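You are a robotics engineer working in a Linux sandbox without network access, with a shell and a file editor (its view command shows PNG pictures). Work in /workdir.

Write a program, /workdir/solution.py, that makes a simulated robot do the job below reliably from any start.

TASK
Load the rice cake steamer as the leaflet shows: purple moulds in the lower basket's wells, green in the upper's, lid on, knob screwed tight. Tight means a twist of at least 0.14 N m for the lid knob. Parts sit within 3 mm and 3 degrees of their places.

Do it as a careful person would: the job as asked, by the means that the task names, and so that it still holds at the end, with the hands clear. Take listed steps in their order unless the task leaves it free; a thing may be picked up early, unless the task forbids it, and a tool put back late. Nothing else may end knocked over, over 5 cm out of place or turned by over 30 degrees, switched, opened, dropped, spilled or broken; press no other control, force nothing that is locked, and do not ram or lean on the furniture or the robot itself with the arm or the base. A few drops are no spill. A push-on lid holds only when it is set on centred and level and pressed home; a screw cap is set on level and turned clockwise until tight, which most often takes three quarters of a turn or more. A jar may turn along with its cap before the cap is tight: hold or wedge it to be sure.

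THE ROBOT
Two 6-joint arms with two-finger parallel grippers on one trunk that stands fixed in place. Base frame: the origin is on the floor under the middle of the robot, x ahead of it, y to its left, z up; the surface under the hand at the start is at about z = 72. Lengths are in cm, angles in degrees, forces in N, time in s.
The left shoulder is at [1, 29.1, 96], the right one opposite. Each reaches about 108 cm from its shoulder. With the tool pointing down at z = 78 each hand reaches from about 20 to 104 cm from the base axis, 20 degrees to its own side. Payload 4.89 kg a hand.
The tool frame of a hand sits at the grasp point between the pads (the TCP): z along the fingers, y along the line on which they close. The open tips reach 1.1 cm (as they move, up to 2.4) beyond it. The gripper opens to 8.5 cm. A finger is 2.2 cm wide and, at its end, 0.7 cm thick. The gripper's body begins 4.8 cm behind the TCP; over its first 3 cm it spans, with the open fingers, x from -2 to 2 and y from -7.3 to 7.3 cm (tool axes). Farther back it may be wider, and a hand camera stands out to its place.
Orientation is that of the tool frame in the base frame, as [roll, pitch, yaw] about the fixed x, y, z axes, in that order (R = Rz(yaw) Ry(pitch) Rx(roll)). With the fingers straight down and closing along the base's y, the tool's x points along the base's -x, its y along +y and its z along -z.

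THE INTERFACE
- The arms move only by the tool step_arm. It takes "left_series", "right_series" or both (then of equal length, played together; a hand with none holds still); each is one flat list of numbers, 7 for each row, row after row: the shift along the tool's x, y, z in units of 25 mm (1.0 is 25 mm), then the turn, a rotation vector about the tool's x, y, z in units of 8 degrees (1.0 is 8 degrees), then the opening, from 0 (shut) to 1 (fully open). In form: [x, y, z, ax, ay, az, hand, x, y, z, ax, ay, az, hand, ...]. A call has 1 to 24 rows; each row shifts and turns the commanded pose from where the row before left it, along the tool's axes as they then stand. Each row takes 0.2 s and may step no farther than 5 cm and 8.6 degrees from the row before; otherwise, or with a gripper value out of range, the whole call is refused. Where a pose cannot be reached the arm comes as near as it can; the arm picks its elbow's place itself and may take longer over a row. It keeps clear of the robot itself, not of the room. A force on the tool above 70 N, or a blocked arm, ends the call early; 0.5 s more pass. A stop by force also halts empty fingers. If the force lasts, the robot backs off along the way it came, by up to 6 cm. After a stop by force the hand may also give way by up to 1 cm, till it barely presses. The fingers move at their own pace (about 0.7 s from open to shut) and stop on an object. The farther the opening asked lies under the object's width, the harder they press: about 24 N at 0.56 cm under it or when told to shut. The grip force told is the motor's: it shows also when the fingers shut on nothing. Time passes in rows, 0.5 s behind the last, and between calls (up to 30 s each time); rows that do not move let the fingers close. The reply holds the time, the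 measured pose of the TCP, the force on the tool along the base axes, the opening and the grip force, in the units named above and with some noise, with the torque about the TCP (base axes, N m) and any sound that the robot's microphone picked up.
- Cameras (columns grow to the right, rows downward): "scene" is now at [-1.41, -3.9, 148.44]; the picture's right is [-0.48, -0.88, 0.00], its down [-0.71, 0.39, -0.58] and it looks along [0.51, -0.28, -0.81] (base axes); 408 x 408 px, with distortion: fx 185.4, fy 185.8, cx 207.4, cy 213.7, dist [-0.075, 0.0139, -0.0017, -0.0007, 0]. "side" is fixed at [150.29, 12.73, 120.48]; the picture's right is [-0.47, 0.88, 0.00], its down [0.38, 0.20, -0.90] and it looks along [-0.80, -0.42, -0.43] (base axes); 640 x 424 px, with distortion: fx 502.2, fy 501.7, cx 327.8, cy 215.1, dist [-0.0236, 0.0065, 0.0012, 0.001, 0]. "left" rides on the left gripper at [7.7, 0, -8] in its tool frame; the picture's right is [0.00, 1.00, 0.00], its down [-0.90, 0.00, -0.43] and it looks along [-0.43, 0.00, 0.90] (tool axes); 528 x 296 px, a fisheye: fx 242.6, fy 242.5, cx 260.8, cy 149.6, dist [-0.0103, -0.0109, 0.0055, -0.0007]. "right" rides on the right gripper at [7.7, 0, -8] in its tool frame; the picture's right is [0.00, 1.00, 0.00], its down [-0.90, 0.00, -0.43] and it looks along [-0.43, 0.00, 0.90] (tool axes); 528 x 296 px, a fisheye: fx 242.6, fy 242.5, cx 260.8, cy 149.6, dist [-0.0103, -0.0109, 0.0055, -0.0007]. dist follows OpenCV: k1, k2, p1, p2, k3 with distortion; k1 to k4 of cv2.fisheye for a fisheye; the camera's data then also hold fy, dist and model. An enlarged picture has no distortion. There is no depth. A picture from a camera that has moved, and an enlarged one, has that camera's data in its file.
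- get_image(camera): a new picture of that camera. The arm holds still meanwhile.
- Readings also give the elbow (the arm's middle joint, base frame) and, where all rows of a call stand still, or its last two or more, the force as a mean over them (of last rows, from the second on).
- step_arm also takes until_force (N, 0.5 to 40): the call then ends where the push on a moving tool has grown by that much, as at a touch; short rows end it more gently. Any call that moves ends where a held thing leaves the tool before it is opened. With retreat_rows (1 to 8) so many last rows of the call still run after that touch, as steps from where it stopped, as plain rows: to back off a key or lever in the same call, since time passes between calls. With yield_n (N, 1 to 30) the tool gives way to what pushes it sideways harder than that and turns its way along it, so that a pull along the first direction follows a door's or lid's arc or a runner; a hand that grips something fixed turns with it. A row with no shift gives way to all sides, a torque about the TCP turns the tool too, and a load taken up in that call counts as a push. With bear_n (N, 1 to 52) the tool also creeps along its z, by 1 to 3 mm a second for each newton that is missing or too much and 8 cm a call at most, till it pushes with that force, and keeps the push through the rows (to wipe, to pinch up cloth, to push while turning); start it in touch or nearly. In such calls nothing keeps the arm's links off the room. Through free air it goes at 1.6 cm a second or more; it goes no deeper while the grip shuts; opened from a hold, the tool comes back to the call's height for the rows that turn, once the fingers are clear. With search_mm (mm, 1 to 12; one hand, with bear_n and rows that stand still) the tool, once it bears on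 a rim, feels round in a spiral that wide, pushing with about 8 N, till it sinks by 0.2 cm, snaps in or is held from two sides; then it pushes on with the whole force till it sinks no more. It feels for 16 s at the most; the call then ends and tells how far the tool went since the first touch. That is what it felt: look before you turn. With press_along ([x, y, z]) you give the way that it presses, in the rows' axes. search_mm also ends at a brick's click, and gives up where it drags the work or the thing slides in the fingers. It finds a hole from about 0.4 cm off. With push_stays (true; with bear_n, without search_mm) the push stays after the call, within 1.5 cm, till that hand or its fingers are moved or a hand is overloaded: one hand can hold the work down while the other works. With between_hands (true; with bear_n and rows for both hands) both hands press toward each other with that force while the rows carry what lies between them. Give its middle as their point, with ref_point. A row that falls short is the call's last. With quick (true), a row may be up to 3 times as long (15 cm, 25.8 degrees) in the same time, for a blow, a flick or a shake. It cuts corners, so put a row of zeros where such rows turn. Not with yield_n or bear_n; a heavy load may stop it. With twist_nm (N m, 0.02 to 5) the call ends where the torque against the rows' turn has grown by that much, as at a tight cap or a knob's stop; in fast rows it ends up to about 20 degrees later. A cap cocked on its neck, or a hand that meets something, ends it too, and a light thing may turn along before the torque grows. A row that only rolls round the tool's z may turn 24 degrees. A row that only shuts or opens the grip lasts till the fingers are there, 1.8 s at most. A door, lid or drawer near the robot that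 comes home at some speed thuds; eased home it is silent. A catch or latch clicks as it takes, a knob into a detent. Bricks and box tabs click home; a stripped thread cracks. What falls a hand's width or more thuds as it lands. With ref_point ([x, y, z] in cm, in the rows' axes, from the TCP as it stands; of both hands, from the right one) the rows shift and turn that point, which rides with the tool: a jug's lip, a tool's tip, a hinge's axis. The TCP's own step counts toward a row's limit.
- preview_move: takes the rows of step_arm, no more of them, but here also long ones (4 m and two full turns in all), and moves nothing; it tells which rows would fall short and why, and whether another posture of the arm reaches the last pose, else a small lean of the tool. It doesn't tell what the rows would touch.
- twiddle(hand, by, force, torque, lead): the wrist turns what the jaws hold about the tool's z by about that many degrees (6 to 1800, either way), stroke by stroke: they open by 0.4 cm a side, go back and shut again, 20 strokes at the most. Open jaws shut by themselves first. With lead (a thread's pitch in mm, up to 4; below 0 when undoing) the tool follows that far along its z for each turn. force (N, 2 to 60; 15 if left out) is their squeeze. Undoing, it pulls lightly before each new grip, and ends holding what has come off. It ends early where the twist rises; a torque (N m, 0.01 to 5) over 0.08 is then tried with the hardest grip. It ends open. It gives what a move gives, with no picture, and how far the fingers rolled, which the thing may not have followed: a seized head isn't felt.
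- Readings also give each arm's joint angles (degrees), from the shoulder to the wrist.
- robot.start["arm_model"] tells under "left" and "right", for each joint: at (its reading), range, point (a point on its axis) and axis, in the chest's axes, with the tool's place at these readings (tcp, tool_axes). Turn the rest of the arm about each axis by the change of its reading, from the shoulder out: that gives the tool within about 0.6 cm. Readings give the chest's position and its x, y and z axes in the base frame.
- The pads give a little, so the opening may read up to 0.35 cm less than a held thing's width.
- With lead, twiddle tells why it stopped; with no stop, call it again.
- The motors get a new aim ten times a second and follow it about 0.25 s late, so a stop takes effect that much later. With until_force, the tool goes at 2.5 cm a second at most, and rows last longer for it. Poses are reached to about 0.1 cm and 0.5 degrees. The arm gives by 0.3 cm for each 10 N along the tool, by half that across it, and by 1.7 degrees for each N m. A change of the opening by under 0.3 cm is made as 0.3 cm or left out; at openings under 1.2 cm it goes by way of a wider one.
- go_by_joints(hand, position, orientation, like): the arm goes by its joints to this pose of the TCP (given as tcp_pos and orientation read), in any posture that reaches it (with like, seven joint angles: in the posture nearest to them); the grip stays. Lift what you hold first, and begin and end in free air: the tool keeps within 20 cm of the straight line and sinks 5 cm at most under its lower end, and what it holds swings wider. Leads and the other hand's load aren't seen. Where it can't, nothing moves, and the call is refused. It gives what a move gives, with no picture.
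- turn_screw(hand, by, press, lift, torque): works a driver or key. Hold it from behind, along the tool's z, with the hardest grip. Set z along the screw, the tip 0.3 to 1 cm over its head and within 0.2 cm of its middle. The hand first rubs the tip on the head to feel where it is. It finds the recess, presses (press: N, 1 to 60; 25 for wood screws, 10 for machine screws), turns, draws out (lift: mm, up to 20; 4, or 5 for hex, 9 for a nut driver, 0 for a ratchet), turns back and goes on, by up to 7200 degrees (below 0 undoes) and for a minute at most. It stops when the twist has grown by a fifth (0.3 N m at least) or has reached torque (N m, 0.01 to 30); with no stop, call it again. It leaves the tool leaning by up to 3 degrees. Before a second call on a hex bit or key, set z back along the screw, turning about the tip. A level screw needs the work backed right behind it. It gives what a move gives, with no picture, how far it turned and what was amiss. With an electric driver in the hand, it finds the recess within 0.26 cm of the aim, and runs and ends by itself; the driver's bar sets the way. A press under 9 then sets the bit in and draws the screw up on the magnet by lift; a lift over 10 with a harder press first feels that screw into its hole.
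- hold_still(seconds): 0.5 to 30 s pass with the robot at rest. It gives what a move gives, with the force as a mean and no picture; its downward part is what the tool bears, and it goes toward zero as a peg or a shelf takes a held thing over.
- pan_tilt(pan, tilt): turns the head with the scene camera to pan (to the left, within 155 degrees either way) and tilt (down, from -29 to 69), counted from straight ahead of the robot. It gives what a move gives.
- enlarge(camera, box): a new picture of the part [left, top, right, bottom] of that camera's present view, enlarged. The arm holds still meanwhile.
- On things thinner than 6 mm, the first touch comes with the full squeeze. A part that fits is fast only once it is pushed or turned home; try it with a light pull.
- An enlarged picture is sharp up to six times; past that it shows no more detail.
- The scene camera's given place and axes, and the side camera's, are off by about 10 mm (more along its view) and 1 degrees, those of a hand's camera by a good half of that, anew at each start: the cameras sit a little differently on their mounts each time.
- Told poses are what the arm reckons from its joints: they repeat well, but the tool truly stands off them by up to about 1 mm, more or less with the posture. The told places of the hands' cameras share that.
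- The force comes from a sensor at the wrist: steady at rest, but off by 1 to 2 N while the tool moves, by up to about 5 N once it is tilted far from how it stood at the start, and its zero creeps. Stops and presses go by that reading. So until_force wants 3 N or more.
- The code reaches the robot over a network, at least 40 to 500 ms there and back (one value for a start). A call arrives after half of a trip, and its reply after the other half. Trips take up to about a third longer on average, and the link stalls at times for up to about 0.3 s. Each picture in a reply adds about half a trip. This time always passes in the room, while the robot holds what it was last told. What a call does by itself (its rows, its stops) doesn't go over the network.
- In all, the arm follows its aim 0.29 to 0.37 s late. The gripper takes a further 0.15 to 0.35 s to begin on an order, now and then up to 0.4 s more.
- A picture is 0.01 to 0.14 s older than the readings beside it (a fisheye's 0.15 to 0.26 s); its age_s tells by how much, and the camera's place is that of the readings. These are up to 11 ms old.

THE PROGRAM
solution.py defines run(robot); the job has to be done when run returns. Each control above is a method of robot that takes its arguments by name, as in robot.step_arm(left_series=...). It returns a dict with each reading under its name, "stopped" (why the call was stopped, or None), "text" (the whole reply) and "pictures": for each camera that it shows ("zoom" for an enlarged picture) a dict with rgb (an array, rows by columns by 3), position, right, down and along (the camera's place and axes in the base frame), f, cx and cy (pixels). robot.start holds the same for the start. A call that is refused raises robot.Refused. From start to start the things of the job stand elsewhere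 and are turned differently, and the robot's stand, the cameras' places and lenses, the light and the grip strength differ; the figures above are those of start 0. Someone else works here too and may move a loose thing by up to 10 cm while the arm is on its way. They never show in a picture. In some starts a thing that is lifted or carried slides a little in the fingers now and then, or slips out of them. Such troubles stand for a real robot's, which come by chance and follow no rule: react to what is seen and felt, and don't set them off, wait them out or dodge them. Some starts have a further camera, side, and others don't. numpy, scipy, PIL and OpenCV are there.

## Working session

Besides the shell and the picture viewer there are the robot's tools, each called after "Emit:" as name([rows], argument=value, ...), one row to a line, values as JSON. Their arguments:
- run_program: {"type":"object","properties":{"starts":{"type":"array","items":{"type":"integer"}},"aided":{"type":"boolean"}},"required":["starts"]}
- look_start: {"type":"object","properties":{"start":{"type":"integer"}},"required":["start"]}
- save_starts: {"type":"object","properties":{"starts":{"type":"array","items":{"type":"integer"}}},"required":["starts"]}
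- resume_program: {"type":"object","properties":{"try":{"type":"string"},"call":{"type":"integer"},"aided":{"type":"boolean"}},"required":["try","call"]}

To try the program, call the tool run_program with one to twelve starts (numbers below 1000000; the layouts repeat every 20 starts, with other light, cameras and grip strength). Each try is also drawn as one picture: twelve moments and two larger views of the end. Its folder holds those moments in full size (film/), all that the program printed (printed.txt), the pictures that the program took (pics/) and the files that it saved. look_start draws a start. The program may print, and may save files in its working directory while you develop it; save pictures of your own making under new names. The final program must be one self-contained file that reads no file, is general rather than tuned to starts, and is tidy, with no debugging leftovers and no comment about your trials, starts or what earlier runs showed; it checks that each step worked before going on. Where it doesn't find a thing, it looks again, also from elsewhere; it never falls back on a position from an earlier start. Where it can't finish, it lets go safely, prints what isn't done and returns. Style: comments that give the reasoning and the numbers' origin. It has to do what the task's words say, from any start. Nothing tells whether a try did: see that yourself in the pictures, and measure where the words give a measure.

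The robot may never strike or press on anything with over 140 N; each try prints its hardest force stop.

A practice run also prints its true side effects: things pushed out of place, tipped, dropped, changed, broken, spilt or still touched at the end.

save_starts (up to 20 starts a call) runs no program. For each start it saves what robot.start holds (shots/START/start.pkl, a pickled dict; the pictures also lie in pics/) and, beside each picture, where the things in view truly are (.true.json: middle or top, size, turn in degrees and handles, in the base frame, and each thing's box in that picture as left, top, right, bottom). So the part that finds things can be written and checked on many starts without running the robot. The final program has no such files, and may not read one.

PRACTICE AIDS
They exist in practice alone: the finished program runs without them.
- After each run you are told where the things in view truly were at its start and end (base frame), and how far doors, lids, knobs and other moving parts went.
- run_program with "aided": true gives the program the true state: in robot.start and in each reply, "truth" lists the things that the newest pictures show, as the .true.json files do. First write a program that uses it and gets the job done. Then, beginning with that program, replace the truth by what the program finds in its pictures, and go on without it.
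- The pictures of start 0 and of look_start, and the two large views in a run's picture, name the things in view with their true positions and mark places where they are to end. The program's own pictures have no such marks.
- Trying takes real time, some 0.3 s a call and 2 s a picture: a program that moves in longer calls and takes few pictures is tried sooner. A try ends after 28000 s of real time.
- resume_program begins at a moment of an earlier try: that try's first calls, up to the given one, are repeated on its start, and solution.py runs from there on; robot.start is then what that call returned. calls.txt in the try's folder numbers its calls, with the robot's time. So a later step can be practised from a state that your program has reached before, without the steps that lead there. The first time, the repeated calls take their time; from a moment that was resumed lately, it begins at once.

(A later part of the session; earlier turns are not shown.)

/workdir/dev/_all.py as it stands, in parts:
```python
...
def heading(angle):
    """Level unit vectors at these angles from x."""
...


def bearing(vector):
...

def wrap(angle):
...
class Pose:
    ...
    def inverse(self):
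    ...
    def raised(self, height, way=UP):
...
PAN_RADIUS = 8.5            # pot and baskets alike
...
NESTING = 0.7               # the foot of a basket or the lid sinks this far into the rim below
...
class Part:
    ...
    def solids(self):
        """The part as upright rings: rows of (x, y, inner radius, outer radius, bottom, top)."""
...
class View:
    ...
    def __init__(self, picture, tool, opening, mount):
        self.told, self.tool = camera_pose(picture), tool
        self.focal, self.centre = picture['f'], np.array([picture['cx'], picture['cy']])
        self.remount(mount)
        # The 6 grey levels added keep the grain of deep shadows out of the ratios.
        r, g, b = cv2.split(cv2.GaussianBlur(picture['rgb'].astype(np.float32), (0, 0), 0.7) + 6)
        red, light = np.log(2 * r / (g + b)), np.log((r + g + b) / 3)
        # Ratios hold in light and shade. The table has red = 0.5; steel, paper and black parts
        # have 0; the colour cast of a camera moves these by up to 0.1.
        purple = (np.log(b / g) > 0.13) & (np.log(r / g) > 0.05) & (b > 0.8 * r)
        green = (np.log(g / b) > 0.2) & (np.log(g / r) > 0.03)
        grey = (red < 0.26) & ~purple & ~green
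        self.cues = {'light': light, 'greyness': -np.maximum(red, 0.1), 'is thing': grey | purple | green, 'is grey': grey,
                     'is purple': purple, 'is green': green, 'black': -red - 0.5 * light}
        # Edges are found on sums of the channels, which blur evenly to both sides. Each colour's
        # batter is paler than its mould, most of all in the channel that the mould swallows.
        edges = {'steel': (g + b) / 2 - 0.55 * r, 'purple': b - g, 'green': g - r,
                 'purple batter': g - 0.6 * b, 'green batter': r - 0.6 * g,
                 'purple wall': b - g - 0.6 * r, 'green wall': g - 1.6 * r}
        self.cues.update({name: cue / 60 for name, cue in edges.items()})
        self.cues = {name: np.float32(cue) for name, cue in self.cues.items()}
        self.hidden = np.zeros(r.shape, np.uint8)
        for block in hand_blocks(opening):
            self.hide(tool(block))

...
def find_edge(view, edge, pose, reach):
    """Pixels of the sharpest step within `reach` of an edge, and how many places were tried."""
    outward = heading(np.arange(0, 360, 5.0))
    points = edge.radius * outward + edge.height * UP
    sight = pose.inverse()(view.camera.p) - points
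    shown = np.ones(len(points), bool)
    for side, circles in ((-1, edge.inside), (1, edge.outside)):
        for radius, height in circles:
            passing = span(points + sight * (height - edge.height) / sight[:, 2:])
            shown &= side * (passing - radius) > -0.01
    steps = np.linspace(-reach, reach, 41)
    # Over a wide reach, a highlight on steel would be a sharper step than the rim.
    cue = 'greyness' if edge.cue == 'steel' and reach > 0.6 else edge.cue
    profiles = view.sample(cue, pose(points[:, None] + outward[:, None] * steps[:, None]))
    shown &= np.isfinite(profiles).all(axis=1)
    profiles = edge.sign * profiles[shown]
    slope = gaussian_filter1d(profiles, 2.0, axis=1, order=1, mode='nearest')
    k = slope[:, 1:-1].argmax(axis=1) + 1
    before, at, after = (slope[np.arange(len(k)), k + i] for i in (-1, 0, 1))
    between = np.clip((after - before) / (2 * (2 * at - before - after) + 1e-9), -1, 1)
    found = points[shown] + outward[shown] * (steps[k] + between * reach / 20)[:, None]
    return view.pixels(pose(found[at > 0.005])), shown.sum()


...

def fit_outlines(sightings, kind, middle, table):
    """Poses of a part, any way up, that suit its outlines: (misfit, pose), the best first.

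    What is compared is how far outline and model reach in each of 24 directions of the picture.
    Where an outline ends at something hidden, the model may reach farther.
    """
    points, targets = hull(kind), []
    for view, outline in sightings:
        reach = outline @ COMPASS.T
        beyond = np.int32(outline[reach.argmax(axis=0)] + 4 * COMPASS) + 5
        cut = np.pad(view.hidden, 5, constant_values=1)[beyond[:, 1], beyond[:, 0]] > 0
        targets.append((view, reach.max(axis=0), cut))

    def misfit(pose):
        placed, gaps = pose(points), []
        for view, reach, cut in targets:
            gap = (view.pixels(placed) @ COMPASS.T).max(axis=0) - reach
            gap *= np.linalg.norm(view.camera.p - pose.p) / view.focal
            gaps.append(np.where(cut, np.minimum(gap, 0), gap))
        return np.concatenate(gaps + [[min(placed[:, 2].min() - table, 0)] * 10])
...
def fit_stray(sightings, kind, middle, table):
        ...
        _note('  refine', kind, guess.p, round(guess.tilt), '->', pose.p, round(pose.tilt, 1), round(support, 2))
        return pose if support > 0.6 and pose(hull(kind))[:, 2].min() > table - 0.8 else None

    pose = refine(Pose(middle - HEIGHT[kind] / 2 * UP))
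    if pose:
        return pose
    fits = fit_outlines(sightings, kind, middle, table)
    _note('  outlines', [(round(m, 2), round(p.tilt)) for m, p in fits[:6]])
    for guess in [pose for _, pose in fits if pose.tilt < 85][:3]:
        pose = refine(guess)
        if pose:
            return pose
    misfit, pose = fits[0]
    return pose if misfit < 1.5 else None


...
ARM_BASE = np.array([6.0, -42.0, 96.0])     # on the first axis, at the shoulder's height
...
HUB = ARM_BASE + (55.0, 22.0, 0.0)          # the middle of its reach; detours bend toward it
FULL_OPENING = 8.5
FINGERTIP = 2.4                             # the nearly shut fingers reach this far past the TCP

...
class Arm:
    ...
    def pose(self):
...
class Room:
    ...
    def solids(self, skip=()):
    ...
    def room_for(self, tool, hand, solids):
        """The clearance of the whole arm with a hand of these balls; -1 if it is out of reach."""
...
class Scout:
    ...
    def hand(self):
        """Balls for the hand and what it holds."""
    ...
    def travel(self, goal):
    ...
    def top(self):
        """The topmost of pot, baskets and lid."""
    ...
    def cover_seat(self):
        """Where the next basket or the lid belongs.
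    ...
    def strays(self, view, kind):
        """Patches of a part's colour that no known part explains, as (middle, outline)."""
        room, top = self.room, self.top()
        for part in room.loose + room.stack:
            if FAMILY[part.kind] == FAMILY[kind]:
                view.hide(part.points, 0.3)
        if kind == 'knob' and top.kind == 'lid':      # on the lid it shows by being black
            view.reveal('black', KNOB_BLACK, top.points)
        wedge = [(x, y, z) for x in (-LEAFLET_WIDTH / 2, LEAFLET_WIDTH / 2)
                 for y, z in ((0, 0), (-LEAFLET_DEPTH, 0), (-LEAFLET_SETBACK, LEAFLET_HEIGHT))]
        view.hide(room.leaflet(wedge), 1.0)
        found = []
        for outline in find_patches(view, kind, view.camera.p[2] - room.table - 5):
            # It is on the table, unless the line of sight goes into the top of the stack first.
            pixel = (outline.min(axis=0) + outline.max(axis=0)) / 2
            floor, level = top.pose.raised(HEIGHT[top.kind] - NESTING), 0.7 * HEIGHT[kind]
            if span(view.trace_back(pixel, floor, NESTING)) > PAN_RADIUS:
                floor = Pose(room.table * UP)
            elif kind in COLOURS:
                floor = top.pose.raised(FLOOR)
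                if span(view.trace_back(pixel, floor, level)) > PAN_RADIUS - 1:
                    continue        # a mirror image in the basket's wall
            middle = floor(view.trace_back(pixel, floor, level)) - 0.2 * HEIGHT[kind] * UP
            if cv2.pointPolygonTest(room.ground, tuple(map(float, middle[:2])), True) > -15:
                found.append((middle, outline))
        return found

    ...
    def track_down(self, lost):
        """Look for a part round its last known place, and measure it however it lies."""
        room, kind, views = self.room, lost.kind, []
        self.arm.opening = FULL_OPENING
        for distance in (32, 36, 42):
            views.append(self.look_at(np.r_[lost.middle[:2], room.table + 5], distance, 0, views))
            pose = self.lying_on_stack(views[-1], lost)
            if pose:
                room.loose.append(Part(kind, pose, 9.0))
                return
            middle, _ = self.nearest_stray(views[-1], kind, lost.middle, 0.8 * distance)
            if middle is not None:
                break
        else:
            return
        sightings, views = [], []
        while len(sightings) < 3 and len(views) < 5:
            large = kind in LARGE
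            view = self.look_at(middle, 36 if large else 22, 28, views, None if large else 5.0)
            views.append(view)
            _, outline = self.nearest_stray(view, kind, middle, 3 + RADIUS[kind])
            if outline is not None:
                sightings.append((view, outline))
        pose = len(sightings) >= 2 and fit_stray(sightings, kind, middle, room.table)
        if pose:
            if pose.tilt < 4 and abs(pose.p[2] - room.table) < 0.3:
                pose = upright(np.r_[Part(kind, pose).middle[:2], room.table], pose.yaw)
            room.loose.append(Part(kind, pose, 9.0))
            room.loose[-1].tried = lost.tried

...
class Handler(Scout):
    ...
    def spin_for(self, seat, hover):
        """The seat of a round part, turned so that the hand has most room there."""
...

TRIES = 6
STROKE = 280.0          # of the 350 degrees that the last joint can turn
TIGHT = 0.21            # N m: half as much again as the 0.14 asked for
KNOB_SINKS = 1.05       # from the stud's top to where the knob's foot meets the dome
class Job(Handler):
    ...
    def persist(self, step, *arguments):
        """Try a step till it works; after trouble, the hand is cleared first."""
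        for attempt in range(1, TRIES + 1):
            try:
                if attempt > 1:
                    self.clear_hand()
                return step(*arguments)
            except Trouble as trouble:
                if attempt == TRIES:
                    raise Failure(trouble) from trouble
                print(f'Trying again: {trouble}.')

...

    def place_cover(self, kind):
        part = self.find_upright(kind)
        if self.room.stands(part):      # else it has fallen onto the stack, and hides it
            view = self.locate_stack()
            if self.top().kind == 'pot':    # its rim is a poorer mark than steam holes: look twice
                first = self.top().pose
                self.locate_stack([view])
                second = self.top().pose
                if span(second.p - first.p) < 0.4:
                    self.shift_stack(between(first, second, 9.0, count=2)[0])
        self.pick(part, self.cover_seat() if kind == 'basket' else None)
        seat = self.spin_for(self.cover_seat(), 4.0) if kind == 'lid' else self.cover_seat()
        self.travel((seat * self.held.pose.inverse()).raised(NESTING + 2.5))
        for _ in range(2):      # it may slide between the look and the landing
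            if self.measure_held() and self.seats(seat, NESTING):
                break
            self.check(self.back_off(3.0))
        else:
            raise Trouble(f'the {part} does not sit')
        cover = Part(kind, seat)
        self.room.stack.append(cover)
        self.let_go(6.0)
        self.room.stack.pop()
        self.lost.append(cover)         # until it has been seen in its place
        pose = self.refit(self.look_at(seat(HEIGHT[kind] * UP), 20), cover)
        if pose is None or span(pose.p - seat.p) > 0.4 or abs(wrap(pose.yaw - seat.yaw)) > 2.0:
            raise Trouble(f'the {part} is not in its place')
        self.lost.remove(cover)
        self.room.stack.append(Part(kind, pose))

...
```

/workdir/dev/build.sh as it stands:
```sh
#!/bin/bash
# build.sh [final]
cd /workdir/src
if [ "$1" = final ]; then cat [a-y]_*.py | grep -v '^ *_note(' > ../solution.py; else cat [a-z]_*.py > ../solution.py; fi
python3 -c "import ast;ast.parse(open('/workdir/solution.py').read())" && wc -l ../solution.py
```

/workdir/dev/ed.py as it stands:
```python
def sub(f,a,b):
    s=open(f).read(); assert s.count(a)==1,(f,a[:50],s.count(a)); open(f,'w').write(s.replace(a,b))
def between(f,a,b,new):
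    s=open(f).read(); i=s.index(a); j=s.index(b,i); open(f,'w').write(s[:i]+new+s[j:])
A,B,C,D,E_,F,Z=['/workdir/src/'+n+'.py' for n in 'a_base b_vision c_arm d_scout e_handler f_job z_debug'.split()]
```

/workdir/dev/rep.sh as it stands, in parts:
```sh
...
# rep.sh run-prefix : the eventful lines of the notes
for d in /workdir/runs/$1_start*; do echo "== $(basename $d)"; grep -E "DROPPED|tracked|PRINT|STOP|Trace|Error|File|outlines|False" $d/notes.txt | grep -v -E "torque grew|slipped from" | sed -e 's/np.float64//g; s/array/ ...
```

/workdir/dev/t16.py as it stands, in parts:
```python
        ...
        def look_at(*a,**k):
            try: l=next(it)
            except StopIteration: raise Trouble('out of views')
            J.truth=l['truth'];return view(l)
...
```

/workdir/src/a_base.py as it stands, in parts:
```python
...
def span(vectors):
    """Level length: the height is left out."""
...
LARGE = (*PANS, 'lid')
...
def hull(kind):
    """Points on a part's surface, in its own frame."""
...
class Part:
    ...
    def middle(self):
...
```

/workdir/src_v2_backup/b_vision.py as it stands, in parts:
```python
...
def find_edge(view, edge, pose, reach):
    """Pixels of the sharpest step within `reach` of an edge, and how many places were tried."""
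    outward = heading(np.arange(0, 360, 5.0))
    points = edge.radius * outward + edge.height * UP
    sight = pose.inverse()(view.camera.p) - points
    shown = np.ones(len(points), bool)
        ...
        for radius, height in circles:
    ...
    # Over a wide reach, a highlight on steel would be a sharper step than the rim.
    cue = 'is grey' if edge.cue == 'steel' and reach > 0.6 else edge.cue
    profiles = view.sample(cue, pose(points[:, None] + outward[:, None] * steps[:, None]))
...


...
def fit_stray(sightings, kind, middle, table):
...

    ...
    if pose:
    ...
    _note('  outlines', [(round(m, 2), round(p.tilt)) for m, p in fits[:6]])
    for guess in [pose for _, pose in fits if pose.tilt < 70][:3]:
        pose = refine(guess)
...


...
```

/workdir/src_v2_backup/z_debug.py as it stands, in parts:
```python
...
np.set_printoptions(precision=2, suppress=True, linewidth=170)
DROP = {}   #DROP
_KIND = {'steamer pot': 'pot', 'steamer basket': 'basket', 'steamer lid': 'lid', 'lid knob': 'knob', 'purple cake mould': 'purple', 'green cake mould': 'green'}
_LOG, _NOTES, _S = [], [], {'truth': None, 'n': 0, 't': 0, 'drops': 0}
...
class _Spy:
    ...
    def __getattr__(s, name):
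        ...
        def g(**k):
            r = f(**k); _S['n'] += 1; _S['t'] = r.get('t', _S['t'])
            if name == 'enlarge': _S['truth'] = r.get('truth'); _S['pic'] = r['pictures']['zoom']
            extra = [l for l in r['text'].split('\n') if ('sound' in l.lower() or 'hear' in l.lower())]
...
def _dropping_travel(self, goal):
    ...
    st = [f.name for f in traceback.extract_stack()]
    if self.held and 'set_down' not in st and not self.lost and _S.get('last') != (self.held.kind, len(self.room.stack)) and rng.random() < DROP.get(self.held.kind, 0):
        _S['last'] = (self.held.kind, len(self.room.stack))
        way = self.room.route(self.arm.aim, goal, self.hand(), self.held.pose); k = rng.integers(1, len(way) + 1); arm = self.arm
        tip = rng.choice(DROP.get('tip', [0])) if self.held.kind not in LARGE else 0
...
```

View /workdir/m.png

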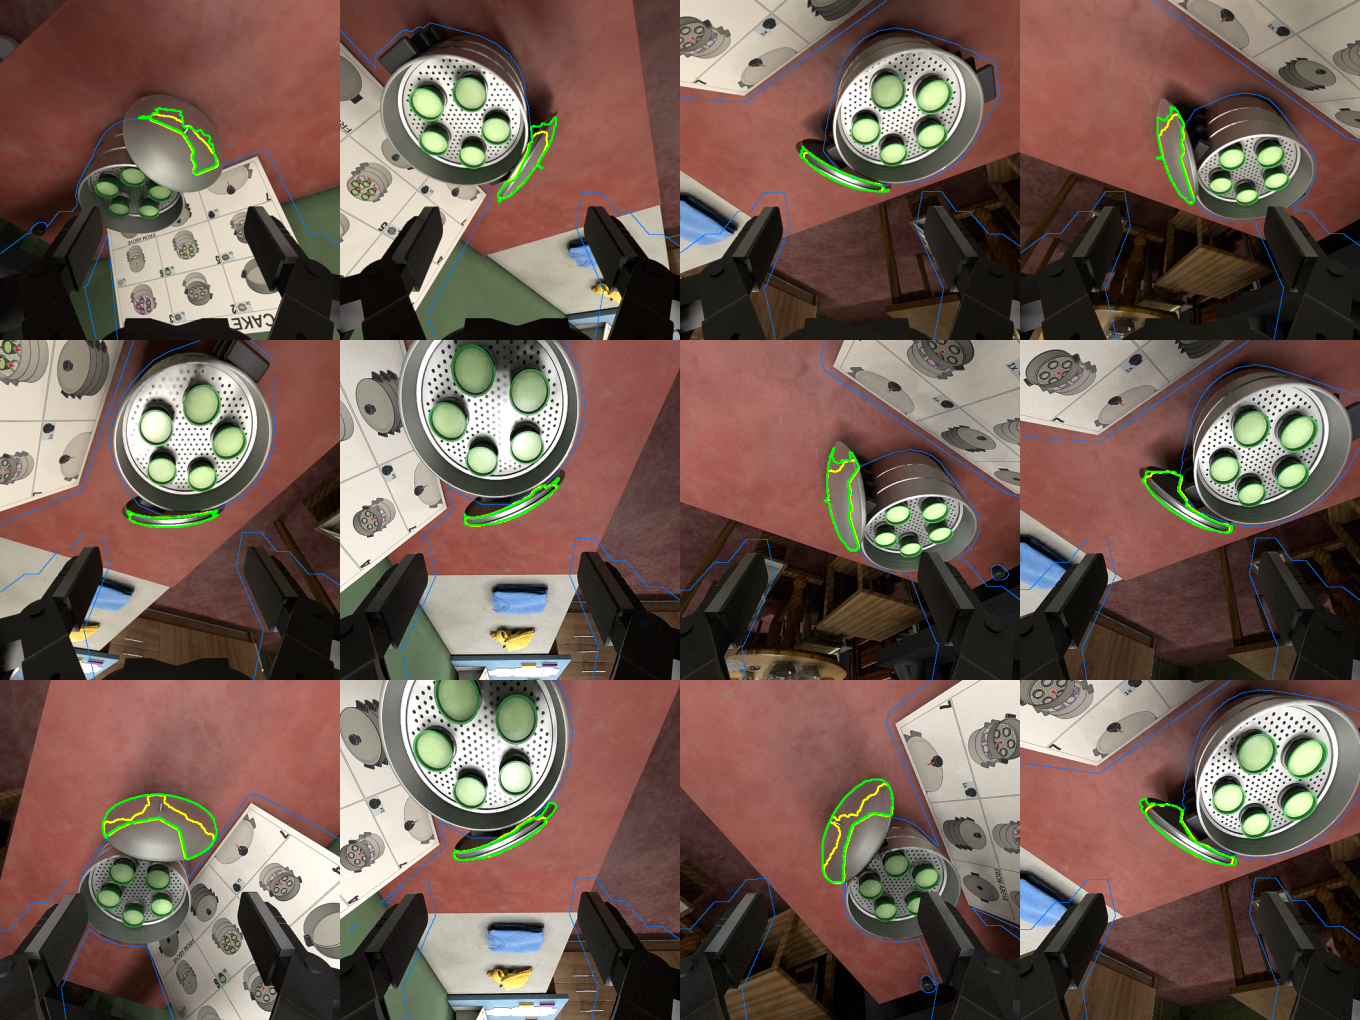

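```bash
cd /workdir/dev && cp ../src_v2_backup/a_base.py ../src/a_base.py && python3 - <<'EOF'
from ed import *
sub(B,"cue = 'greyness' if edge.cue == 'steel' and reach > 0.6 else edge.cue","cue = 'is grey' if edge.cue == 'steel' and reach > 0.6 else edge.cue")
sub(B,"""'light': light, 'greyness': -np.maximum(red, 0.1), 'is thing'""","""'light': light, 'red': red, 'is thing'""")
sub(B,"if pose.tilt < 85][:3]","if pose.tilt < 70][:3]")
sub(B,'''def fit_outlines(sightings''','''def fill_out(view, outline, reach):
    """Steel that faces the table mirrors its red: grow a patch to the sharpest edge within reach."""
    patch = cv2.fillPoly(np.zeros_like(view.hidden), [outline], 1)
    outside = (cv2.distanceTransform(1 - patch, cv2.DIST_L2, 3) > reach) | (view.hidden > 0)
    seeds = np.int32(np.where(outside, 1, 2 * cv2.erode(patch, np.ones((3, 3)))))
    red = np.uint8(300 * np.clip(cv2.GaussianBlur(view.cues['red'], (0, 0), 1.0), 0.1, 0.85))
    grown = np.uint8(cv2.watershed(cv2.merge([red] * 3), seeds) == 2) | patch
    return max(cv2.findContours(grown, cv2.RETR_EXTERNAL, cv2.CHAIN_APPROX_NONE)[0], key=len)[:, 0]


def fit_outlines(sightings''')
sub(B,'''    points, targets = hull(kind), []
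    for view, outline in sightings:
''','''    points, targets = hull(kind), []
    points = points[span(points) > 0.5]     # the lid's stud is too thin to show
    for view, outline in sightings:
        if kind in LARGE:
            outline = fill_out(view, outline, 6 * view.focal / np.linalg.norm(view.camera.p - middle))
''')
sub(D,'''        while len(sightings) < 3 and len(views) < 5:
            large = kind in LARGE
''','''        large = kind in LARGE
        while len(sightings) < 3 + large and len(views) < 5 + large:
''')
sub(D,'''            if cv2.pointPolygonTest(room.ground, tuple(map(float, middle[:2])), True) > -15:
''','''            # Farther out it is something beside the table. Only small parts roll far.
            outside = -cv2.pointPolygonTest(room.ground, tuple(map(float, middle[:2])), True)
            if outside < (3 if kind in LARGE else 15):
''')
EOF
sed -i "s/except StopIteration: raise Trouble('out of views')/except StopIteration: l=dict(ep[-1]);v=view(l);v.hidden[:]=1;return v/" t16.py
python3 t16.py 022_start5 022_start8 020_start3 022_start6 022_start0 022_start14 022_start16 021_start3 2>&1 | sed -e 's/np.float64//g' | grep -v NONE | cut -c1-170 | head -70
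```

```text
022_start5 56 purple [ 80.72 -13.43  73.45] err [0.02 0.07 0.05] tilt 0.0 0 yaw  0.2 s
022_start5 93 purple [ 74.24 -14.87  73.43] err [0.04 0.03 0.03] tilt 180.0 180 yaw  0.6 s
022_start5 114 purple [ 78.58 -17.78  73.63] err [-0.02  0.02  0.03] tilt 76.2 76 yaw  0.6 s
022_start5 134 purple [ 78.77 -17.22  73.45] err [-0.03  0.08  0.05] tilt 0.0 0 yaw  0.1 s
022_start5 171 purple [ 73.76 -16.02  73.64] err [0.06 0.08 0.04] tilt 76.5 76 yaw  0.7 s
022_start5 192 purple [ 74.15 -15.7   73.45] err [0.05 0.   0.05] tilt 0.0 0 yaw  0.1 s
022_start5 269 basket [ 56.05 -35.48  78.84] err [-0.05  0.02  0.04] tilt 38.9 39 yaw 0.2 1.6 s
022_start5 291 basket [ 50.18 -32.31  74.45] err [-0.02 -0.01  0.05] tilt 0.0 0 yaw -0.1 0.7 s
022_start5 347 green [ 60.13 -21.22  73.63] err [0.03 0.08 0.03] tilt 76.0 76 yaw  0.6 s
022_start5 367 green [ 60.67 -21.72  73.45] err [-0.03  0.08  0.05] tilt 0.0 0 yaw  0.1 s
022_start5 407 green [ 66.13 -21.85  73.44] err [0.03 0.05 0.04] tilt 179.9 180 yaw  0.9 s
022_start5 427 green [ 65.34 -18.76  73.63] err [0.04 0.04 0.03] tilt 76.2 76 yaw  0.6 s
022_start5 449 green [ 65.2  -18.7   73.45] err [0.   0.   0.05] tilt 0.0 0 yaw  0.1 s
022_start5 518 green [ 54.14 -23.99  73.64] err [-0.06  0.01  0.04] tilt 76.0 77 yaw  0.7 s
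022_start5 553 green [ 54.69 -23.27  73.45] err [-0.01  0.03  0.05] tilt 0.0 0 yaw  0.1 s
022_start5 604 lid [ 83.98 -27.96  80.4 ] err [ 0.08  0.14 -0.1 ] tilt 70.4 70 yaw  0.5 s
022_start8 47 basket [ 91.16 -33.94  74.41] err [ 0.06 -0.14  0.01] tilt 0.0 0 yaw -0.1 0.6 s
022_start8 89 purple [ 91.09 -25.27  73.61] err [ 0.09 -0.07  0.01] tilt 76.4 76 yaw  0.8 s
022_start8 109 purple [ 88.96 -24.05  73.41] err [ 0.06 -0.05  0.01] tilt 0.0 0 yaw  0.1 s
022_start8 160 purple [75.03 -8.8  73.41] err [0.13 0.   0.01] tilt 0.0 0 yaw  0.1 s
022_start8 197 purple [ 79.15 -19.87  73.6 ] err [ 0.15 -0.07  0.  ] tilt 76.0 76 yaw  0.6 s
022_start8 217 purple [ 78.64 -19.06  73.41] err [ 0.04 -0.06  0.01] tilt 0.0 0 yaw  0.1 s
022_start8 280 basket [ 49.85 -33.18  74.41] err [0.15 0.02 0.01] tilt 0.0 0 yaw 0.2 0.7 s
022_start8 366 green [ 54.69 -20.92  73.39] err [ 0.09 -0.02 -0.01] tilt 180.0 180 yaw  0.9 s
022_start8 387 green [ 54.7  -20.84  73.58] err [ 0.1  -0.04 -0.02] tilt 76.0 76 yaw  0.7 s
022_start8 407 green [ 54.65 -20.46  73.41] err [ 0.15 -0.06  0.01] tilt 0.0 0 yaw  0.2 s
022_start8 475 lid [ 84.95 -30.19  80.38] err [ 0.15 -0.09 -0.12] tilt 73.0 73 yaw  0.6 s
022_start8 489 lid [ 84.95 -30.24  80.4 ] err [ 0.15 -0.14 -0.1 ] tilt 72.6 73 yaw  0.5 s
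022_start8 531 lid [ 85.01 -30.19  80.39] err [ 0.21 -0.09 -0.11] tilt 72.7 73 yaw  0.5 s
022_start8 546 lid [ 84.93 -30.22  80.37] err [ 0.13 -0.12 -0.13] tilt 72.9 73 yaw  0.5 s
022_start8 586 lid [ 84.97 -30.2   80.37] err [ 0.17 -0.1  -0.13] tilt 73.1 73 yaw  0.5 s
022_start8 601 lid [ 84.92 -30.25  80.36] err [ 0.12 -0.15 -0.14] tilt 73.0 73 yaw  0.5 s
022_start8 643 lid [ 84.96 -30.16  80.38] err [ 0.16 -0.06 -0.12] tilt 73.3 73 yaw  0.5 s
022_start8 686 lid [ 84.93 -30.1   80.38] err [ 0.13 -0.   -0.12] tilt 73.2 73 yaw  0.5 s
022_start8 726 lid [ 84.97 -30.18  80.36] err [ 0.17 -0.08 -0.14] tilt 73.0 73 yaw  0.5 s
022_start8 768 lid [ 85.06 -30.17  80.4 ] err [ 0.26 -0.07 -0.1 ] tilt 72.5 73 yaw  0.5 s
020_start3 80 purple [ 87.75 -12.56  73.39] err [-0.05  0.04 -0.01] tilt 0.0 0 yaw  0.1 s
020_start3 88 purple [ 89.98 -18.8   73.39] err [-0.02  0.1  -0.01] tilt 0.0 0 yaw  0.1 s
020_start3 129 purple [ 72.65 -19.22  73.39] err [-0.05  0.08 -0.01] tilt 0.0 0 yaw  0.1 s
020_start3 180 lid [100.07 -18.72  73.94] err [-0.03  0.08  0.04] tilt 0.0 0 yaw  0.1 s
020_start3 297 lid [ 96.04 -26.82  73.94] err [-0.06  0.08  0.04] tilt 0.0 0 yaw  0.1 s
020_start3 346 knob [ 78.87 -30.68  88.1 ] err [-3.53 -8.48  6.7 ] tilt 70.9 64 yaw  0.6 s
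022_start0 61 purple [ 92.68 -18.94  73.61] err [-0.02  0.06  0.01] tilt 76.8 77 yaw  0.6 s
022_start0 82 purple [ 83.88 -23.31  73.4 ] err [-0.02  0.09 -0.  ] tilt 0.0 0 yaw  0.1 s
022_start0 118 purple [ 85.92 -22.74  73.4 ] err [-0.08  0.06 -0.  ] tilt 0.0 0 yaw  0.1 s
022_start0 155 purple [ 71.61 -19.03  73.63] err [0.01 0.07 0.03] tilt 75.6 76 yaw  0.8 s
022_start0 166 purple [ 71.63 -19.03  73.62] err [0.03 0.07 0.02] tilt 75.4 76 yaw  0.7 s
022_start0 176 purple [ 71.64 -19.02  73.62] err [0.04 0.08 0.02] tilt 75.6 76 yaw  0.9 s
022_start0 187 purple [ 71.63 -19.04  73.61] err [0.03 0.06 0.01] tilt 75.5 76 yaw  0.6 s
022_start0 197 purple [ 71.66 -19.03  73.6 ] err [0.06 0.07 0.  ] tilt 75.2 76 yaw  0.9 s
022_start14 44 basket [ 93.27 -35.54  74.46] err [-0.03 -0.04  0.06] tilt 0.0 0 yaw -0.2 0.7 s
022_start14 102 purple [ 73.05 -29.85  79.23] err [-0.05 -0.05  0.03] tilt 98.0 96 yaw  0.7 s
022_start14 122 purple [ 76.05 -21.79  73.63] err [-0.05 -0.09  0.03] tilt 76.1 77 yaw  0.7 s
022_start14 142 purple [ 77.73 -20.1   73.46] err [0.03 0.   0.06] tilt 0.0 0 yaw  0.7 s
022_start14 194 purple [ 67.23 -29.9   78.94] err [0.03 0.   0.04] tilt 49.8 51 yaw  1.0 s
022_start14 205 purple [ 67.17 -29.92  78.97] err [-0.03 -0.02  0.07] tilt 51.2 51 yaw  0.6 s
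022_start14 216 purple [ 67.17 -29.95  78.99] err [-0.03 -0.05  0.09] tilt 51.2 51 yaw  0.6 s
022_start14 227 purple [ 67.19 -29.94  78.96] err [-0.01 -0.04  0.06] tilt 51.2 51 yaw  0.6 s
022_start14 237 purple [ 67.22 -29.89  79.  ] err [0.02 0.01 0.1 ] tilt 50.3 51 yaw  0.9 s
022_start16 47 basket [ 85.49 -34.69  77.41] err [0.09 0.01 0.11] tilt 23.2 23 yaw 0.1 0.6 s
022_start16 68 basket [ 91.87 -33.6   74.4 ] err [ 0.07  0.   -0.  ] tilt 0.0 0 yaw 0.7 0.7 s
022_start16 171 purple [ 55.81 -27.51  73.6 ] err [ 0.01 -0.01 -0.  ] tilt 76.8 76 yaw  0.6 s
022_start16 192 purple [ 55.84 -27.51  73.64] err [ 0.04 -0.01  0.04] tilt 76.7 76 yaw  0.7 s
022_start16 213 purple [ 55.83 -27.52  73.63] err [ 0.03 -0.02  0.03] tilt 76.7 76 yaw  0.7 s
022_start16 223 purple [ 55.82 -27.5   73.62] err [ 0.02 -0.    0.02] tilt 77.2 76 yaw  0.6 s
022_start16 234 purple [ 55.81 -27.54  73.6 ] err [ 0.01 -0.04  0.  ] tilt 76.4 76 yaw  0.6 s
021_start3 65 purple [ 87.74 -12.57  73.34] err [-0.06  0.03 -0.06] tilt 0.0 0 yaw  0.2 s
021_start3 73 purple [ 89.93 -18.78  73.34] err [-0.07  0.12 -0.06] tilt 0.0 0 yaw  0.2 s
021_start3 114 purple [ 72.65 -19.26  73.34] err [-0.05  0.04 -0.06] tilt 0.0 0 yaw  0.2 s
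021_start3 127 purple [ 67.09 -11.64  73.34] err [-0.01  0.06 -0.06] tilt 0.0 0 yaw  0.2 s
```

```bash
cd /workdir/runs && grep -h -E "not where|missed|met something|not felt|keep moving" */printed.txt | sed -e 's/Trying again: //' | sort | uniq -c; for r in 023_start101 023_start105 023_start107 023_start109; do grep -A3 "PRINT.*missed" $r/notes.txt | grep -E "tracked|PRINT" | sed -e 's/np.float64//g; s/array//g; s/  */ /g' | cut -c1-120; done
```

```text
      1 Stopped: the lid is not where it was. Not done: the lid, the knob.
      5 the fingers met something above the green mould
      5 the fingers missed the green mould
      3 the fingers missed the green mould.
      1 the fingers missed the knob
      1 the fingers missed the knob.
      2 the fingers missed the purple mould.
      1 the green mould is not where it was
      1 the knob is not where it was
      1 the lid is not where it was
      4 the lid is not where it was.
      4 the lid was not felt where it was seen
      1 the lid was not felt where it was seen.
     13 the purple mould is not where it was
      1 the stud was not felt under the knob.
[46 t108] PRINT Trying again: the fingers missed the purple mould.
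[56 t124] tracked purple [ 94.51 -12.78 73.45] -> [(([ 85.06, -10.83, 73.45]), 'err [ 0.06 -0.03 0.05] tilt 0.0/0')] 13
[175 t351] PRINT Trying again: the fingers missed the green mould.
[186 t374] tracked green [40.15 -8.21 73.4 ] -> [(([ 46.56, -11.55, 73.4 ]), 'err [ 0.06 -0.05 -0. ] tilt 0.0/0')] 5
[190 t385] PRINT Trying again: the fingers missed the green mould.
[203 t412] tracked green [ 29.06 -10.65 73.43] -> [(([ 31.66, -19.54, 73.43]), 'err [-0.04 -0.04 0.03] tilt 0.0/0')] 4
[61 t125] PRINT Trying again: the fingers missed the purple mould.
[72 t145] tracked purple [ 78.77 -10.15 73.43] -> [(([ 85.59, -16.68, 73.43]), 'err [-0.01 0.02 0.03] tilt 0.0/0')] 12
```

```bash
cd /workdir/dev && python3 - <<'EOF'
from ed import *
sub(D,'''            if outside < (3 if kind in LARGE else 15):
''','''            if outside < (3 if kind in LARGE else 15) and span(middle - ARM_BASE) < FARTHEST:
''')
sub(C,'''FULL_OPENING = 8.5
''','''FARTHEST = 108.0                            # from there, with the hand leaning outward
FULL_OPENING = 8.5
''')
sub(F,'''        seat = self.spin_for(self.cover_seat(), 4.0) if kind == 'lid' else self.cover_seat()
        self.travel((seat * self.held.pose.inverse()).raised(NESTING + 2.5))
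''','''        seat = self.spin_for(self.cover_seat(), 4.0) if kind == 'lid' else self.cover_seat()
        hover = (seat * self.held.pose.inverse()).raised(NESTING + 2.5)
        if kind == 'lid':
            self.swing_in(hover)
        self.travel(hover)
''')
sub(F,'''    def place_cover(self, kind):
''','''    def swing_in(self, hover):
        """Bring a lid from beyond the stack round to its side. If it fell off the far side of the
        rim, it would lean there with its stud out of the arm's reach."""
        middle = (self.arm.aim * self.held.pose).p - self.top().pose.p
        angle = wrap(bearing(middle) - bearing(self.top().pose.p - ARM_BASE))
        if abs(angle) < SIDE and span(middle) > 2 * PAN_RADIUS:
            aside = hover.raised(2 * PAN_RADIUS + 1, heading(bearing(middle) - angle + SIDE))
            if self.room.room_for(aside, self.hand(), self.room.solids()) > 1.0:
                self.travel(aside)

    def place_cover(self, kind):
''')
sub(F,'''TRIES = 6
''','''TRIES = 6
SIDE = 55.0             # round the stack from its far side; from 45 on a leaning lid is in reach
''')
between(Z,"    if self.held and 'set_down' not in st","        way = self.room.route","""    key = self.held and self.held.kind
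    if self.held and 'set_down' not in st and not self.lost and _S.get(key, 0) < DROP.get(key, 0) and ('swing_in' not in st or rng.random() < 0.3):
        _S[key] = _S.get(key, 0) + 1
""")
sub(Z,"DROP = {}   #DROP","DROP = {'basket': 0, 'lid': 2, 'knob': 3, 'seed': 2}   #DROP\nif DROP: TRIES = 10")
sub(Z,"            if name == 'enlarge'","            if name == 'enlarge'")
EOF
./build.sh; sed -n '/^def _dropping_travel/,/^Job.travel/p' ../src/z_debug.py
```

```text
1917 ../solution.py
def _dropping_travel(self, goal):
    rng = _S['rng']
    st = [f.name for f in traceback.extract_stack()]
    key = self.held and self.held.kind
    if self.held and 'set_down' not in st and not self.lost and _S.get(key, 0) < DROP.get(key, 0) and ('swing_in' not in st or rng.random() < 0.3):
        _S[key] = _S.get(key, 0) + 1
        way = self.room.route(self.arm.aim, goal, self.hand(), self.held.pose); k = rng.integers(1, len(way) + 1); arm = self.arm
        tip = rng.choice(DROP.get('tip', [0])) if self.held.kind not in LARGE else 0
        arm.play(way[:max(k - 2, 0)]) if k > 2 else None
        if tip:
            arm.play(way[max(k - 2, 0):k]); g = arm.aim * Pose(R=turn([0, tip, 0])); g = g.raised(2.0)
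            if self.room.room_for(g, self.hand(), self.room.solids()) > 1: arm.straight(g)
            arm.grip(self.held_width + 1.5)
        else:
            arm.opening = self.held_width + 2.0; arm.play(way[max(k - 2, 0):k + 1])
        arm.move([arm.aim] * 3); _note('DROPPED', self.held.kind, k, len(way), tip, (arm.pose * self.held.pose).p); self.back_off(5); arm.grip(0); self.check()
    return _travel(self, goal)
Job.travel = _dropping_travel
```

Emit:
run_program(starts=[120,121,122,123,124,129], aided=true)

```text
start 120: the program ran to its end; ended at 999 s after 515 calls; force stops 0; side effects: none; picture: runs/024_start120/film.png
truly, at the start (base frame, cm): steamer pot middle [72.0, -32.7, 74.7], turned -180.0 degrees; steamer basket middle [96.0, -35.2, 74.4], turned 146.0 degrees; purple cake mould middle [84.6, -13.7, 73.4], turned 46.0 degrees; purple cake mould middle [92.3, -18.3, 73.4], turned 155.0 degrees; purple cake mould middle [61.3, -17.7, 73.4], turned -158.0 degrees; purple cake mould middle [70.8, -12.0, 73.4], turned -73.0 degrees; purple cake mould middle [54.3, -18.4, 73.4], turned -86.0 degrees; steamer basket middle [47.6, -35.7, 74.4], turned -145.0 degrees; green cake mould middle [53.9, -12.3, 73.4], turned -174.0 degrees; green cake mould middle [74.6, -20.5, 73.4], turned 90.0 degrees; green cake mould middle [29.7, -17.2, 73.4], turned 1.0 degrees; green cake mould middle [35.8, -14.7, 73.4], turned 57.0 degrees; green cake mould middle [45.4, -12.4, 73.4], turned -64.0 degrees; steamer lid middle [107.1, -18.5, 73.9], turned 176.0 degrees; lid knob middle [43.6, -53.0, 73.4], turned 131.0 degrees; steamer leaflet middle [73.2, -54.2, 85.3], turned 180.0 degrees
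truly, at the end (base frame, cm): steamer pot middle [72.0, -32.7, 74.7], turned -180.0 degrees; steamer basket middle [72.1, -32.6, 79.1], turned -180.0 degrees; purple cake mould middle [84.8, -24.4, 73.4], turned 57.0 degrees; purple cake mould middle [72.2, -37.3, 78.5], turned 135.0 degrees; purple cake mould middle [61.3, -17.7, 73.4], turned -158.0 degrees; purple cake mould middle [70.8, -12.0, 73.4], turned -73.0 degrees; purple cake mould middle [54.3, -18.4, 73.4], turned -86.0 degrees; steamer basket middle [47.6, -35.7, 74.4], turned -145.0 degrees; green cake mould middle [53.9, -12.3, 73.4], turned -174.0 degrees; green cake mould middle [74.6, -20.5, 73.4], turned 90.0 degrees; green cake mould middle [29.7, -17.2, 73.4], turned 1.0 degrees; green cake mould middle [35.8, -14.7, 73.4], turned 57.0 degrees; green cake mould middle [45.4, -12.4, 73.4], turned -64.0 degrees; steamer lid middle [107.1, -18.5, 73.9], turned 176.0 degrees; lid knob middle [43.6, -53.0, 73.4], turned 131.0 degrees; steamer leaflet middle [73.2, -54.2, 85.3], turned 180.0 degrees
Stopped: the pot was not found again. Not done: the purple moulds, the upper basket, the green moulds, the lid, the knob.

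start 121: the program ran to its end; ended at 3069 s after 1405 calls; force stops 0; side effects: none; picture: runs/024_start121/film.png
truly, at the start (base frame, cm): steamer pot middle [72.0, -32.7, 74.7], turned -180.0 degrees; steamer basket middle [95.5, -35.7, 74.4], turned 140.0 degrees; purple cake mould middle [62.0, -12.8, 73.4], turned 79.0 degrees; purple cake mould middle [78.5, -13.0, 73.4], turned -64.0 degrees; purple cake mould middle [94.4, -12.8, 73.4], turned -48.0 degrees; purple cake mould middle [68.3, -18.7, 73.4], turned -180.0 degrees; purple cake mould middle [55.5, -13.1, 73.4], turned -83.0 degrees; steamer basket middle [48.4, -32.8, 74.4], turned -149.0 degrees; green cake mould middle [29.9, -16.9, 73.4], turned 10.0 degrees; green cake mould middle [78.0, -19.3, 73.4], turned 97.0 degrees; green cake mould middle [30.3, -38.1, 73.4], turned -104.0 degrees; green cake mould middle [46.3, -11.9, 73.4], turned -9.0 degrees; green cake mould middle [30.1, -31.0, 73.4], turned -36.0 degrees; steamer lid middle [109.2, -20.0, 73.9], turned -179.0 degrees; lid knob middle [37.3, -15.2, 73.4], turned -79.0 degrees; steamer leaflet middle [72.0, -53.8, 85.3], turned -180.0 degrees
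truly, at the end (base frame, cm): steamer pot middle [72.0, -32.7, 74.7], turned -180.0 degrees; steamer basket middle [72.1, -32.9, 79.1], turned -180.0 degrees; purple cake mould middle [69.3, -29.1, 78.5], turned -10.0 degrees; purple cake mould middle [76.6, -34.3, 78.5], turned -174.0 degrees; purple cake mould middle [72.1, -37.4, 78.5], turned -109.0 degrees; purple cake mould middle [74.8, -29.2, 78.5], turned 110.0 degrees; purple cake mould middle [67.8, -34.2, 78.5], turned 157.0 degrees; steamer basket middle [72.2, -33.0, 83.2], turned -180.0 degrees; green cake mould middle [74.8, -29.4, 82.6], turned -99.0 degrees; green cake mould middle [72.3, -37.6, 82.6], turned 77.0 degrees; green cake mould middle [67.8, -34.5, 82.6], turned -74.0 degrees; green cake mould middle [76.5, -34.5, 82.6], turned 58.0 degrees; green cake mould middle [69.5, -29.4, 82.6], turned -139.0 degrees; steamer lid middle [72.3, -33.1, 86.8], turned 164.0 degrees; lid knob middle [61.9, -21.9, 73.5], turned -8.0 degrees; steamer leaflet middle [72.0, -53.8, 85.3], turned -180.0 degrees
Stopped: the fingers met something above the knob. Not done: the knob.

start 122: the program ran to its end; ended at 524 s after 292 calls; force stops 0; side effects: none; picture: runs/024_start122/film.png
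truly, at the start (base frame, cm): steamer pot middle [72.0, -32.7, 74.7], turned -180.0 degrees; steamer basket middle [96.5, -35.0, 74.4], turned 146.0 degrees; purple cake mould middle [78.3, -17.6, 73.4], turned 80.0 degrees; purple cake mould middle [84.6, -17.4, 73.4], turned 78.0 degrees; purple cake mould middle [96.2, -11.1, 73.4], turned -146.0 degrees; purple cake mould middle [70.5, -18.6, 73.4], turned -167.0 degrees; purple cake mould middle [86.1, -10.4, 73.4], turned -97.0 degrees; steamer basket middle [48.5, -35.9, 74.4], turned -142.0 degrees; green cake mould middle [53.5, -15.7, 73.4], turned 17.0 degrees; green cake mould middle [63.0, -11.9, 73.4], turned -48.0 degrees; green cake mould middle [34.1, -18.0, 73.4], turned -13.0 degrees; green cake mould middle [33.0, -54.5, 73.4], turned -32.0 degrees; green cake mould middle [70.4, -11.6, 73.4], turned -17.0 degrees; steamer lid middle [109.2, -17.7, 73.9], turned 178.0 degrees; lid knob middle [30.9, -25.0, 73.4], turned 139.0 degrees; steamer leaflet middle [72.0, -53.9, 85.3], turned -180.0 degrees
truly, at the end (base frame, cm): steamer pot middle [72.0, -32.7, 74.7], turned -180.0 degrees; steamer basket middle [72.0, -32.6, 79.1], turned -180.0 degrees; purple cake mould middle [69.3, -28.9, 78.5], turned 20.0 degrees; purple cake mould middle [74.8, -28.8, 78.5], turned 148.0 degrees; purple cake mould middle [72.1, -37.2, 78.5], turned 166.0 degrees; purple cake mould middle [67.6, -34.1, 78.5], turned 93.0 degrees; purple cake mould middle [76.5, -34.1, 78.5], turned 138.0 degrees; steamer basket middle [72.0, -32.6, 83.2], turned -180.0 degrees; green cake mould middle [74.8, -28.8, 82.6], turned 87.0 degrees; green cake mould middle [76.5, -34.0, 82.6], turned 22.0 degrees; green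 cake mould middle [69.3, -28.9, 82.6], turned -117.0 degrees; green cake mould middle [67.7, -34.2, 82.6], turned -149.0 degrees; green cake mould middle [72.1, -37.3, 82.6], turned -43.0 degrees; steamer lid middle [77.8, -21.6, 80.3], turned 167.0 degrees; lid knob middle [30.9, -25.0, 73.4], turned 139.0 degrees
Stopped: there is no free way for the arm. Not done: the lid, the knob.

start 123: the program ran to its end; ended at 628 s after 346 calls; force stops 0; side effects: none; picture: runs/024_start123/film.png
truly, at the start (base frame, cm): steamer pot middle [72.0, -32.7, 74.7], turned -180.0 degrees; steamer basket middle [95.2, -35.9, 74.4], turned 142.0 degrees; purple cake mould middle [87.8, -12.6, 73.4], turned -118.0 degrees; purple cake mould middle [90.0, -18.9, 73.4], turned 180.0 degrees; purple cake mould middle [59.0, -11.8, 73.4], turned -173.0 degrees; purple cake mould middle [67.1, -11.7, 73.4], turned 172.0 degrees; purple cake mould middle [72.7, -19.3, 73.4], turned 172.0 degrees; steamer basket middle [47.7, -35.5, 74.4], turned -147.0 degrees; green cake mould middle [39.3, -13.9, 73.4], turned 130.0 degrees; green cake mould middle [55.1, -18.2, 73.4], turned -47.0 degrees; green cake mould middle [30.0, -22.8, 73.4], turned -15.0 degrees; green cake mould middle [30.7, -33.1, 73.4], turned 175.0 degrees; green cake mould middle [74.7, -11.4, 73.4], turned 165.0 degrees; steamer lid middle [108.7, -17.7, 73.9], turned 178.0 degrees; lid knob middle [45.8, -14.9, 73.4], turned -131.0 degrees; steamer leaflet middle [77.7, -54.7, 85.3], turned -180.0 degrees
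truly, at the end (base frame, cm): steamer pot middle [72.0, -32.7, 74.7], turned -180.0 degrees; steamer basket middle [72.1, -32.6, 79.1], turned 180.0 degrees; purple cake mould middle [76.6, -34.0, 78.5], turned 132.0 degrees; purple cake mould middle [72.2, -37.2, 78.5], turned 159.0 degrees; purple cake mould middle [67.6, -34.0, 78.5], turned 67.0 degrees; purple cake mould middle [69.4, -28.9, 78.5], turned -118.0 degrees; purple cake mould middle [74.9, -28.8, 78.5], turned 142.0 degrees; steamer basket middle [72.1, -32.6, 83.2], turned -180.0 degrees; green cake mould middle [74.9, -28.8, 82.6], turned -160.0 degrees; green cake mould middle [76.6, -34.1, 82.6], turned 23.0 degrees; green cake mould middle [69.4, -28.8, 82.6], turned 65.0 degrees; green cake mould middle [67.7, -34.0, 82.6], turned -135.0 degrees; green cake mould middle [72.1, -37.3, 82.6], turned 146.0 degrees; steamer lid middle [73.2, -30.3, 87.5], turned 177.0 degrees; lid knob middle [45.8, -14.9, 73.4], turned -131.0 degrees; steamer leaflet middle [77.7, -54.7, 85.3], turned -180.0 degrees
Stopped: the lid was not felt where it was seen. Not done: the lid, the knob.

start 124: the program ran to its end; ended at 556 s after 304 calls; force stops 0; side effects: none; picture: runs/024_start124/film.png
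truly, at the start (base frame, cm): steamer pot middle [72.0, -32.7, 74.7], turned -180.0 degrees; steamer basket middle [96.5, -35.2, 74.4], turned 140.0 degrees; purple cake mould middle [72.6, -12.1, 73.4], turned -112.0 degrees; purple cake mould middle [93.3, -16.4, 73.4], turned 138.0 degrees; purple cake mould middle [75.7, -19.2, 73.4], turned -58.0 degrees; purple cake mould middle [84.5, -12.8, 73.4], turned -98.0 degrees; purple cake mould middle [55.5, -15.8, 73.4], turned -162.0 degrees; steamer basket middle [48.5, -35.9, 74.4], turned -142.0 degrees; green cake mould middle [30.9, -14.0, 73.4], turned 138.0 degrees; green cake mould middle [62.2, -12.6, 73.4], turned 119.0 degrees; green cake mould middle [43.5, -18.0, 73.4], turned 152.0 degrees; green cake mould middle [30.7, -32.2, 73.4], turned -80.0 degrees; green cake mould middle [39.2, -10.8, 73.4], turned 150.0 degrees; steamer lid middle [107.2, -19.7, 73.9], turned -180.0 degrees; lid knob middle [28.9, -23.8, 73.4], turned -107.0 degrees; steamer leaflet middle [72.0, -53.8, 85.3], turned -180.0 degrees
truly, at the end (base frame, cm): steamer pot middle [72.0, -32.7, 74.7], turned -180.0 degrees; steamer basket middle [72.1, -32.7, 79.1], turned 180.0 degrees; purple cake mould middle [69.4, -28.9, 78.5], turned 138.0 degrees; purple cake mould middle [72.1, -37.3, 78.5], turned 158.0 degrees; purple cake mould middle [74.9, -29.0, 78.5], turned -88.0 degrees; purple cake mould middle [76.6, -34.2, 78.5], turned 172.0 degrees; purple cake mould middle [67.7, -34.1, 78.5], turned -103.0 degrees; steamer basket middle [72.1, -32.8, 83.2], turned -180.0 degrees; green cake mould middle [69.3, -29.0, 82.6], turned -152.0 degrees; green cake mould middle [72.2, -37.4, 82.6], turned 169.0 degrees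; green cake mould middle [74.9, -28.9, 82.6], turned -128.0 degrees; green cake mould middle [67.7, -34.3, 82.6], turned -30.0 degrees; green cake mould middle [76.6, -34.2, 82.6], turned 60.0 degrees; steamer lid middle [77.1, -22.9, 80.5], turned 155.0 degrees; lid knob middle [28.9, -23.8, 73.4], turned -107.0 degrees; steamer leaflet middle [72.0, -53.8, 85.3], turned -180.0 degrees
Stopped: there is no free way for the arm. Not done: the lid, the knob.

start 129: the program ran to its end; ended at 841 s after 485 calls; force stops 0; side effects: none; picture: runs/024_start129/film.png
truly, at the start (base frame, cm): steamer pot middle [72.0, -27.7, 74.7], turned -180.0 degrees; steamer basket middle [98.1, -30.5, 74.4], turned 140.0 degrees; purple cake mould middle [88.7, -12.9, 73.4], turned 74.0 degrees; purple cake mould middle [72.5, -11.2, 73.4], turned 82.0 degrees; purple cake mould middle [55.0, -12.9, 73.4], turned 16.0 degrees; purple cake mould middle [78.8, -10.0, 73.4], turned 94.0 degrees; purple cake mould middle [62.3, -14.2, 73.4], turned 174.0 degrees; steamer basket middle [48.5, -30.9, 74.4], turned -142.0 degrees; green cake mould middle [35.0, -9.9, 73.4], turned -18.0 degrees; green cake mould middle [42.2, -12.9, 73.4], turned 45.0 degrees; green cake mould middle [65.6, -7.3, 73.4], turned 29.0 degrees; green cake mould middle [28.3, -8.3, 73.4], turned -25.0 degrees; green cake mould middle [57.2, -6.3, 73.4], turned 168.0 degrees; steamer lid middle [107.6, -13.3, 73.9], turned -176.0 degrees; lid knob middle [31.0, -34.0, 73.4], turned -133.0 degrees; steamer leaflet middle [72.0, -48.8, 85.3], turned -180.0 degrees
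truly, at the end (base frame, cm): steamer pot middle [69.0, -31.8, 74.7], turned -171.0 degrees; steamer basket middle [68.9, -31.9, 79.1], turned -171.0 degrees; purple cake mould middle [69.6, -36.4, 78.5], turned 66.0 degrees; purple cake mould middle [71.0, -27.7, 78.5], turned 174.0 degrees; purple cake mould middle [64.8, -34.0, 78.5], turned -91.0 degrees; purple cake mould middle [73.5, -32.6, 78.5], turned 139.0 degrees; purple cake mould middle [65.7, -28.6, 78.5], turned 71.0 degrees; steamer basket middle [68.9, -31.9, 83.2], turned -171.0 degrees; green cake mould middle [63.1, -31.1, 82.8], turned -87.0 degrees; green cake mould middle [69.4, -33.3, 82.8], turned 8.0 degrees; green cake mould middle [66.2, -37.1, 82.8], turned 132.0 degrees; green cake mould middle [64.8, -34.0, 82.6], turned 69.0 degrees; green cake mould middle [69.4, -38.3, 83.5], turned 119.0 degrees; steamer lid middle [68.9, -31.9, 86.9], turned 140.0 degrees; lid knob middle [51.1, -32.2, 73.5], turned -64.0 degrees; steamer leaflet middle [71.8, -50.3, 85.3], turned -180.0 degrees
Stopped: the arm stopped (it fell short of its aim). Not done: the knob.
```

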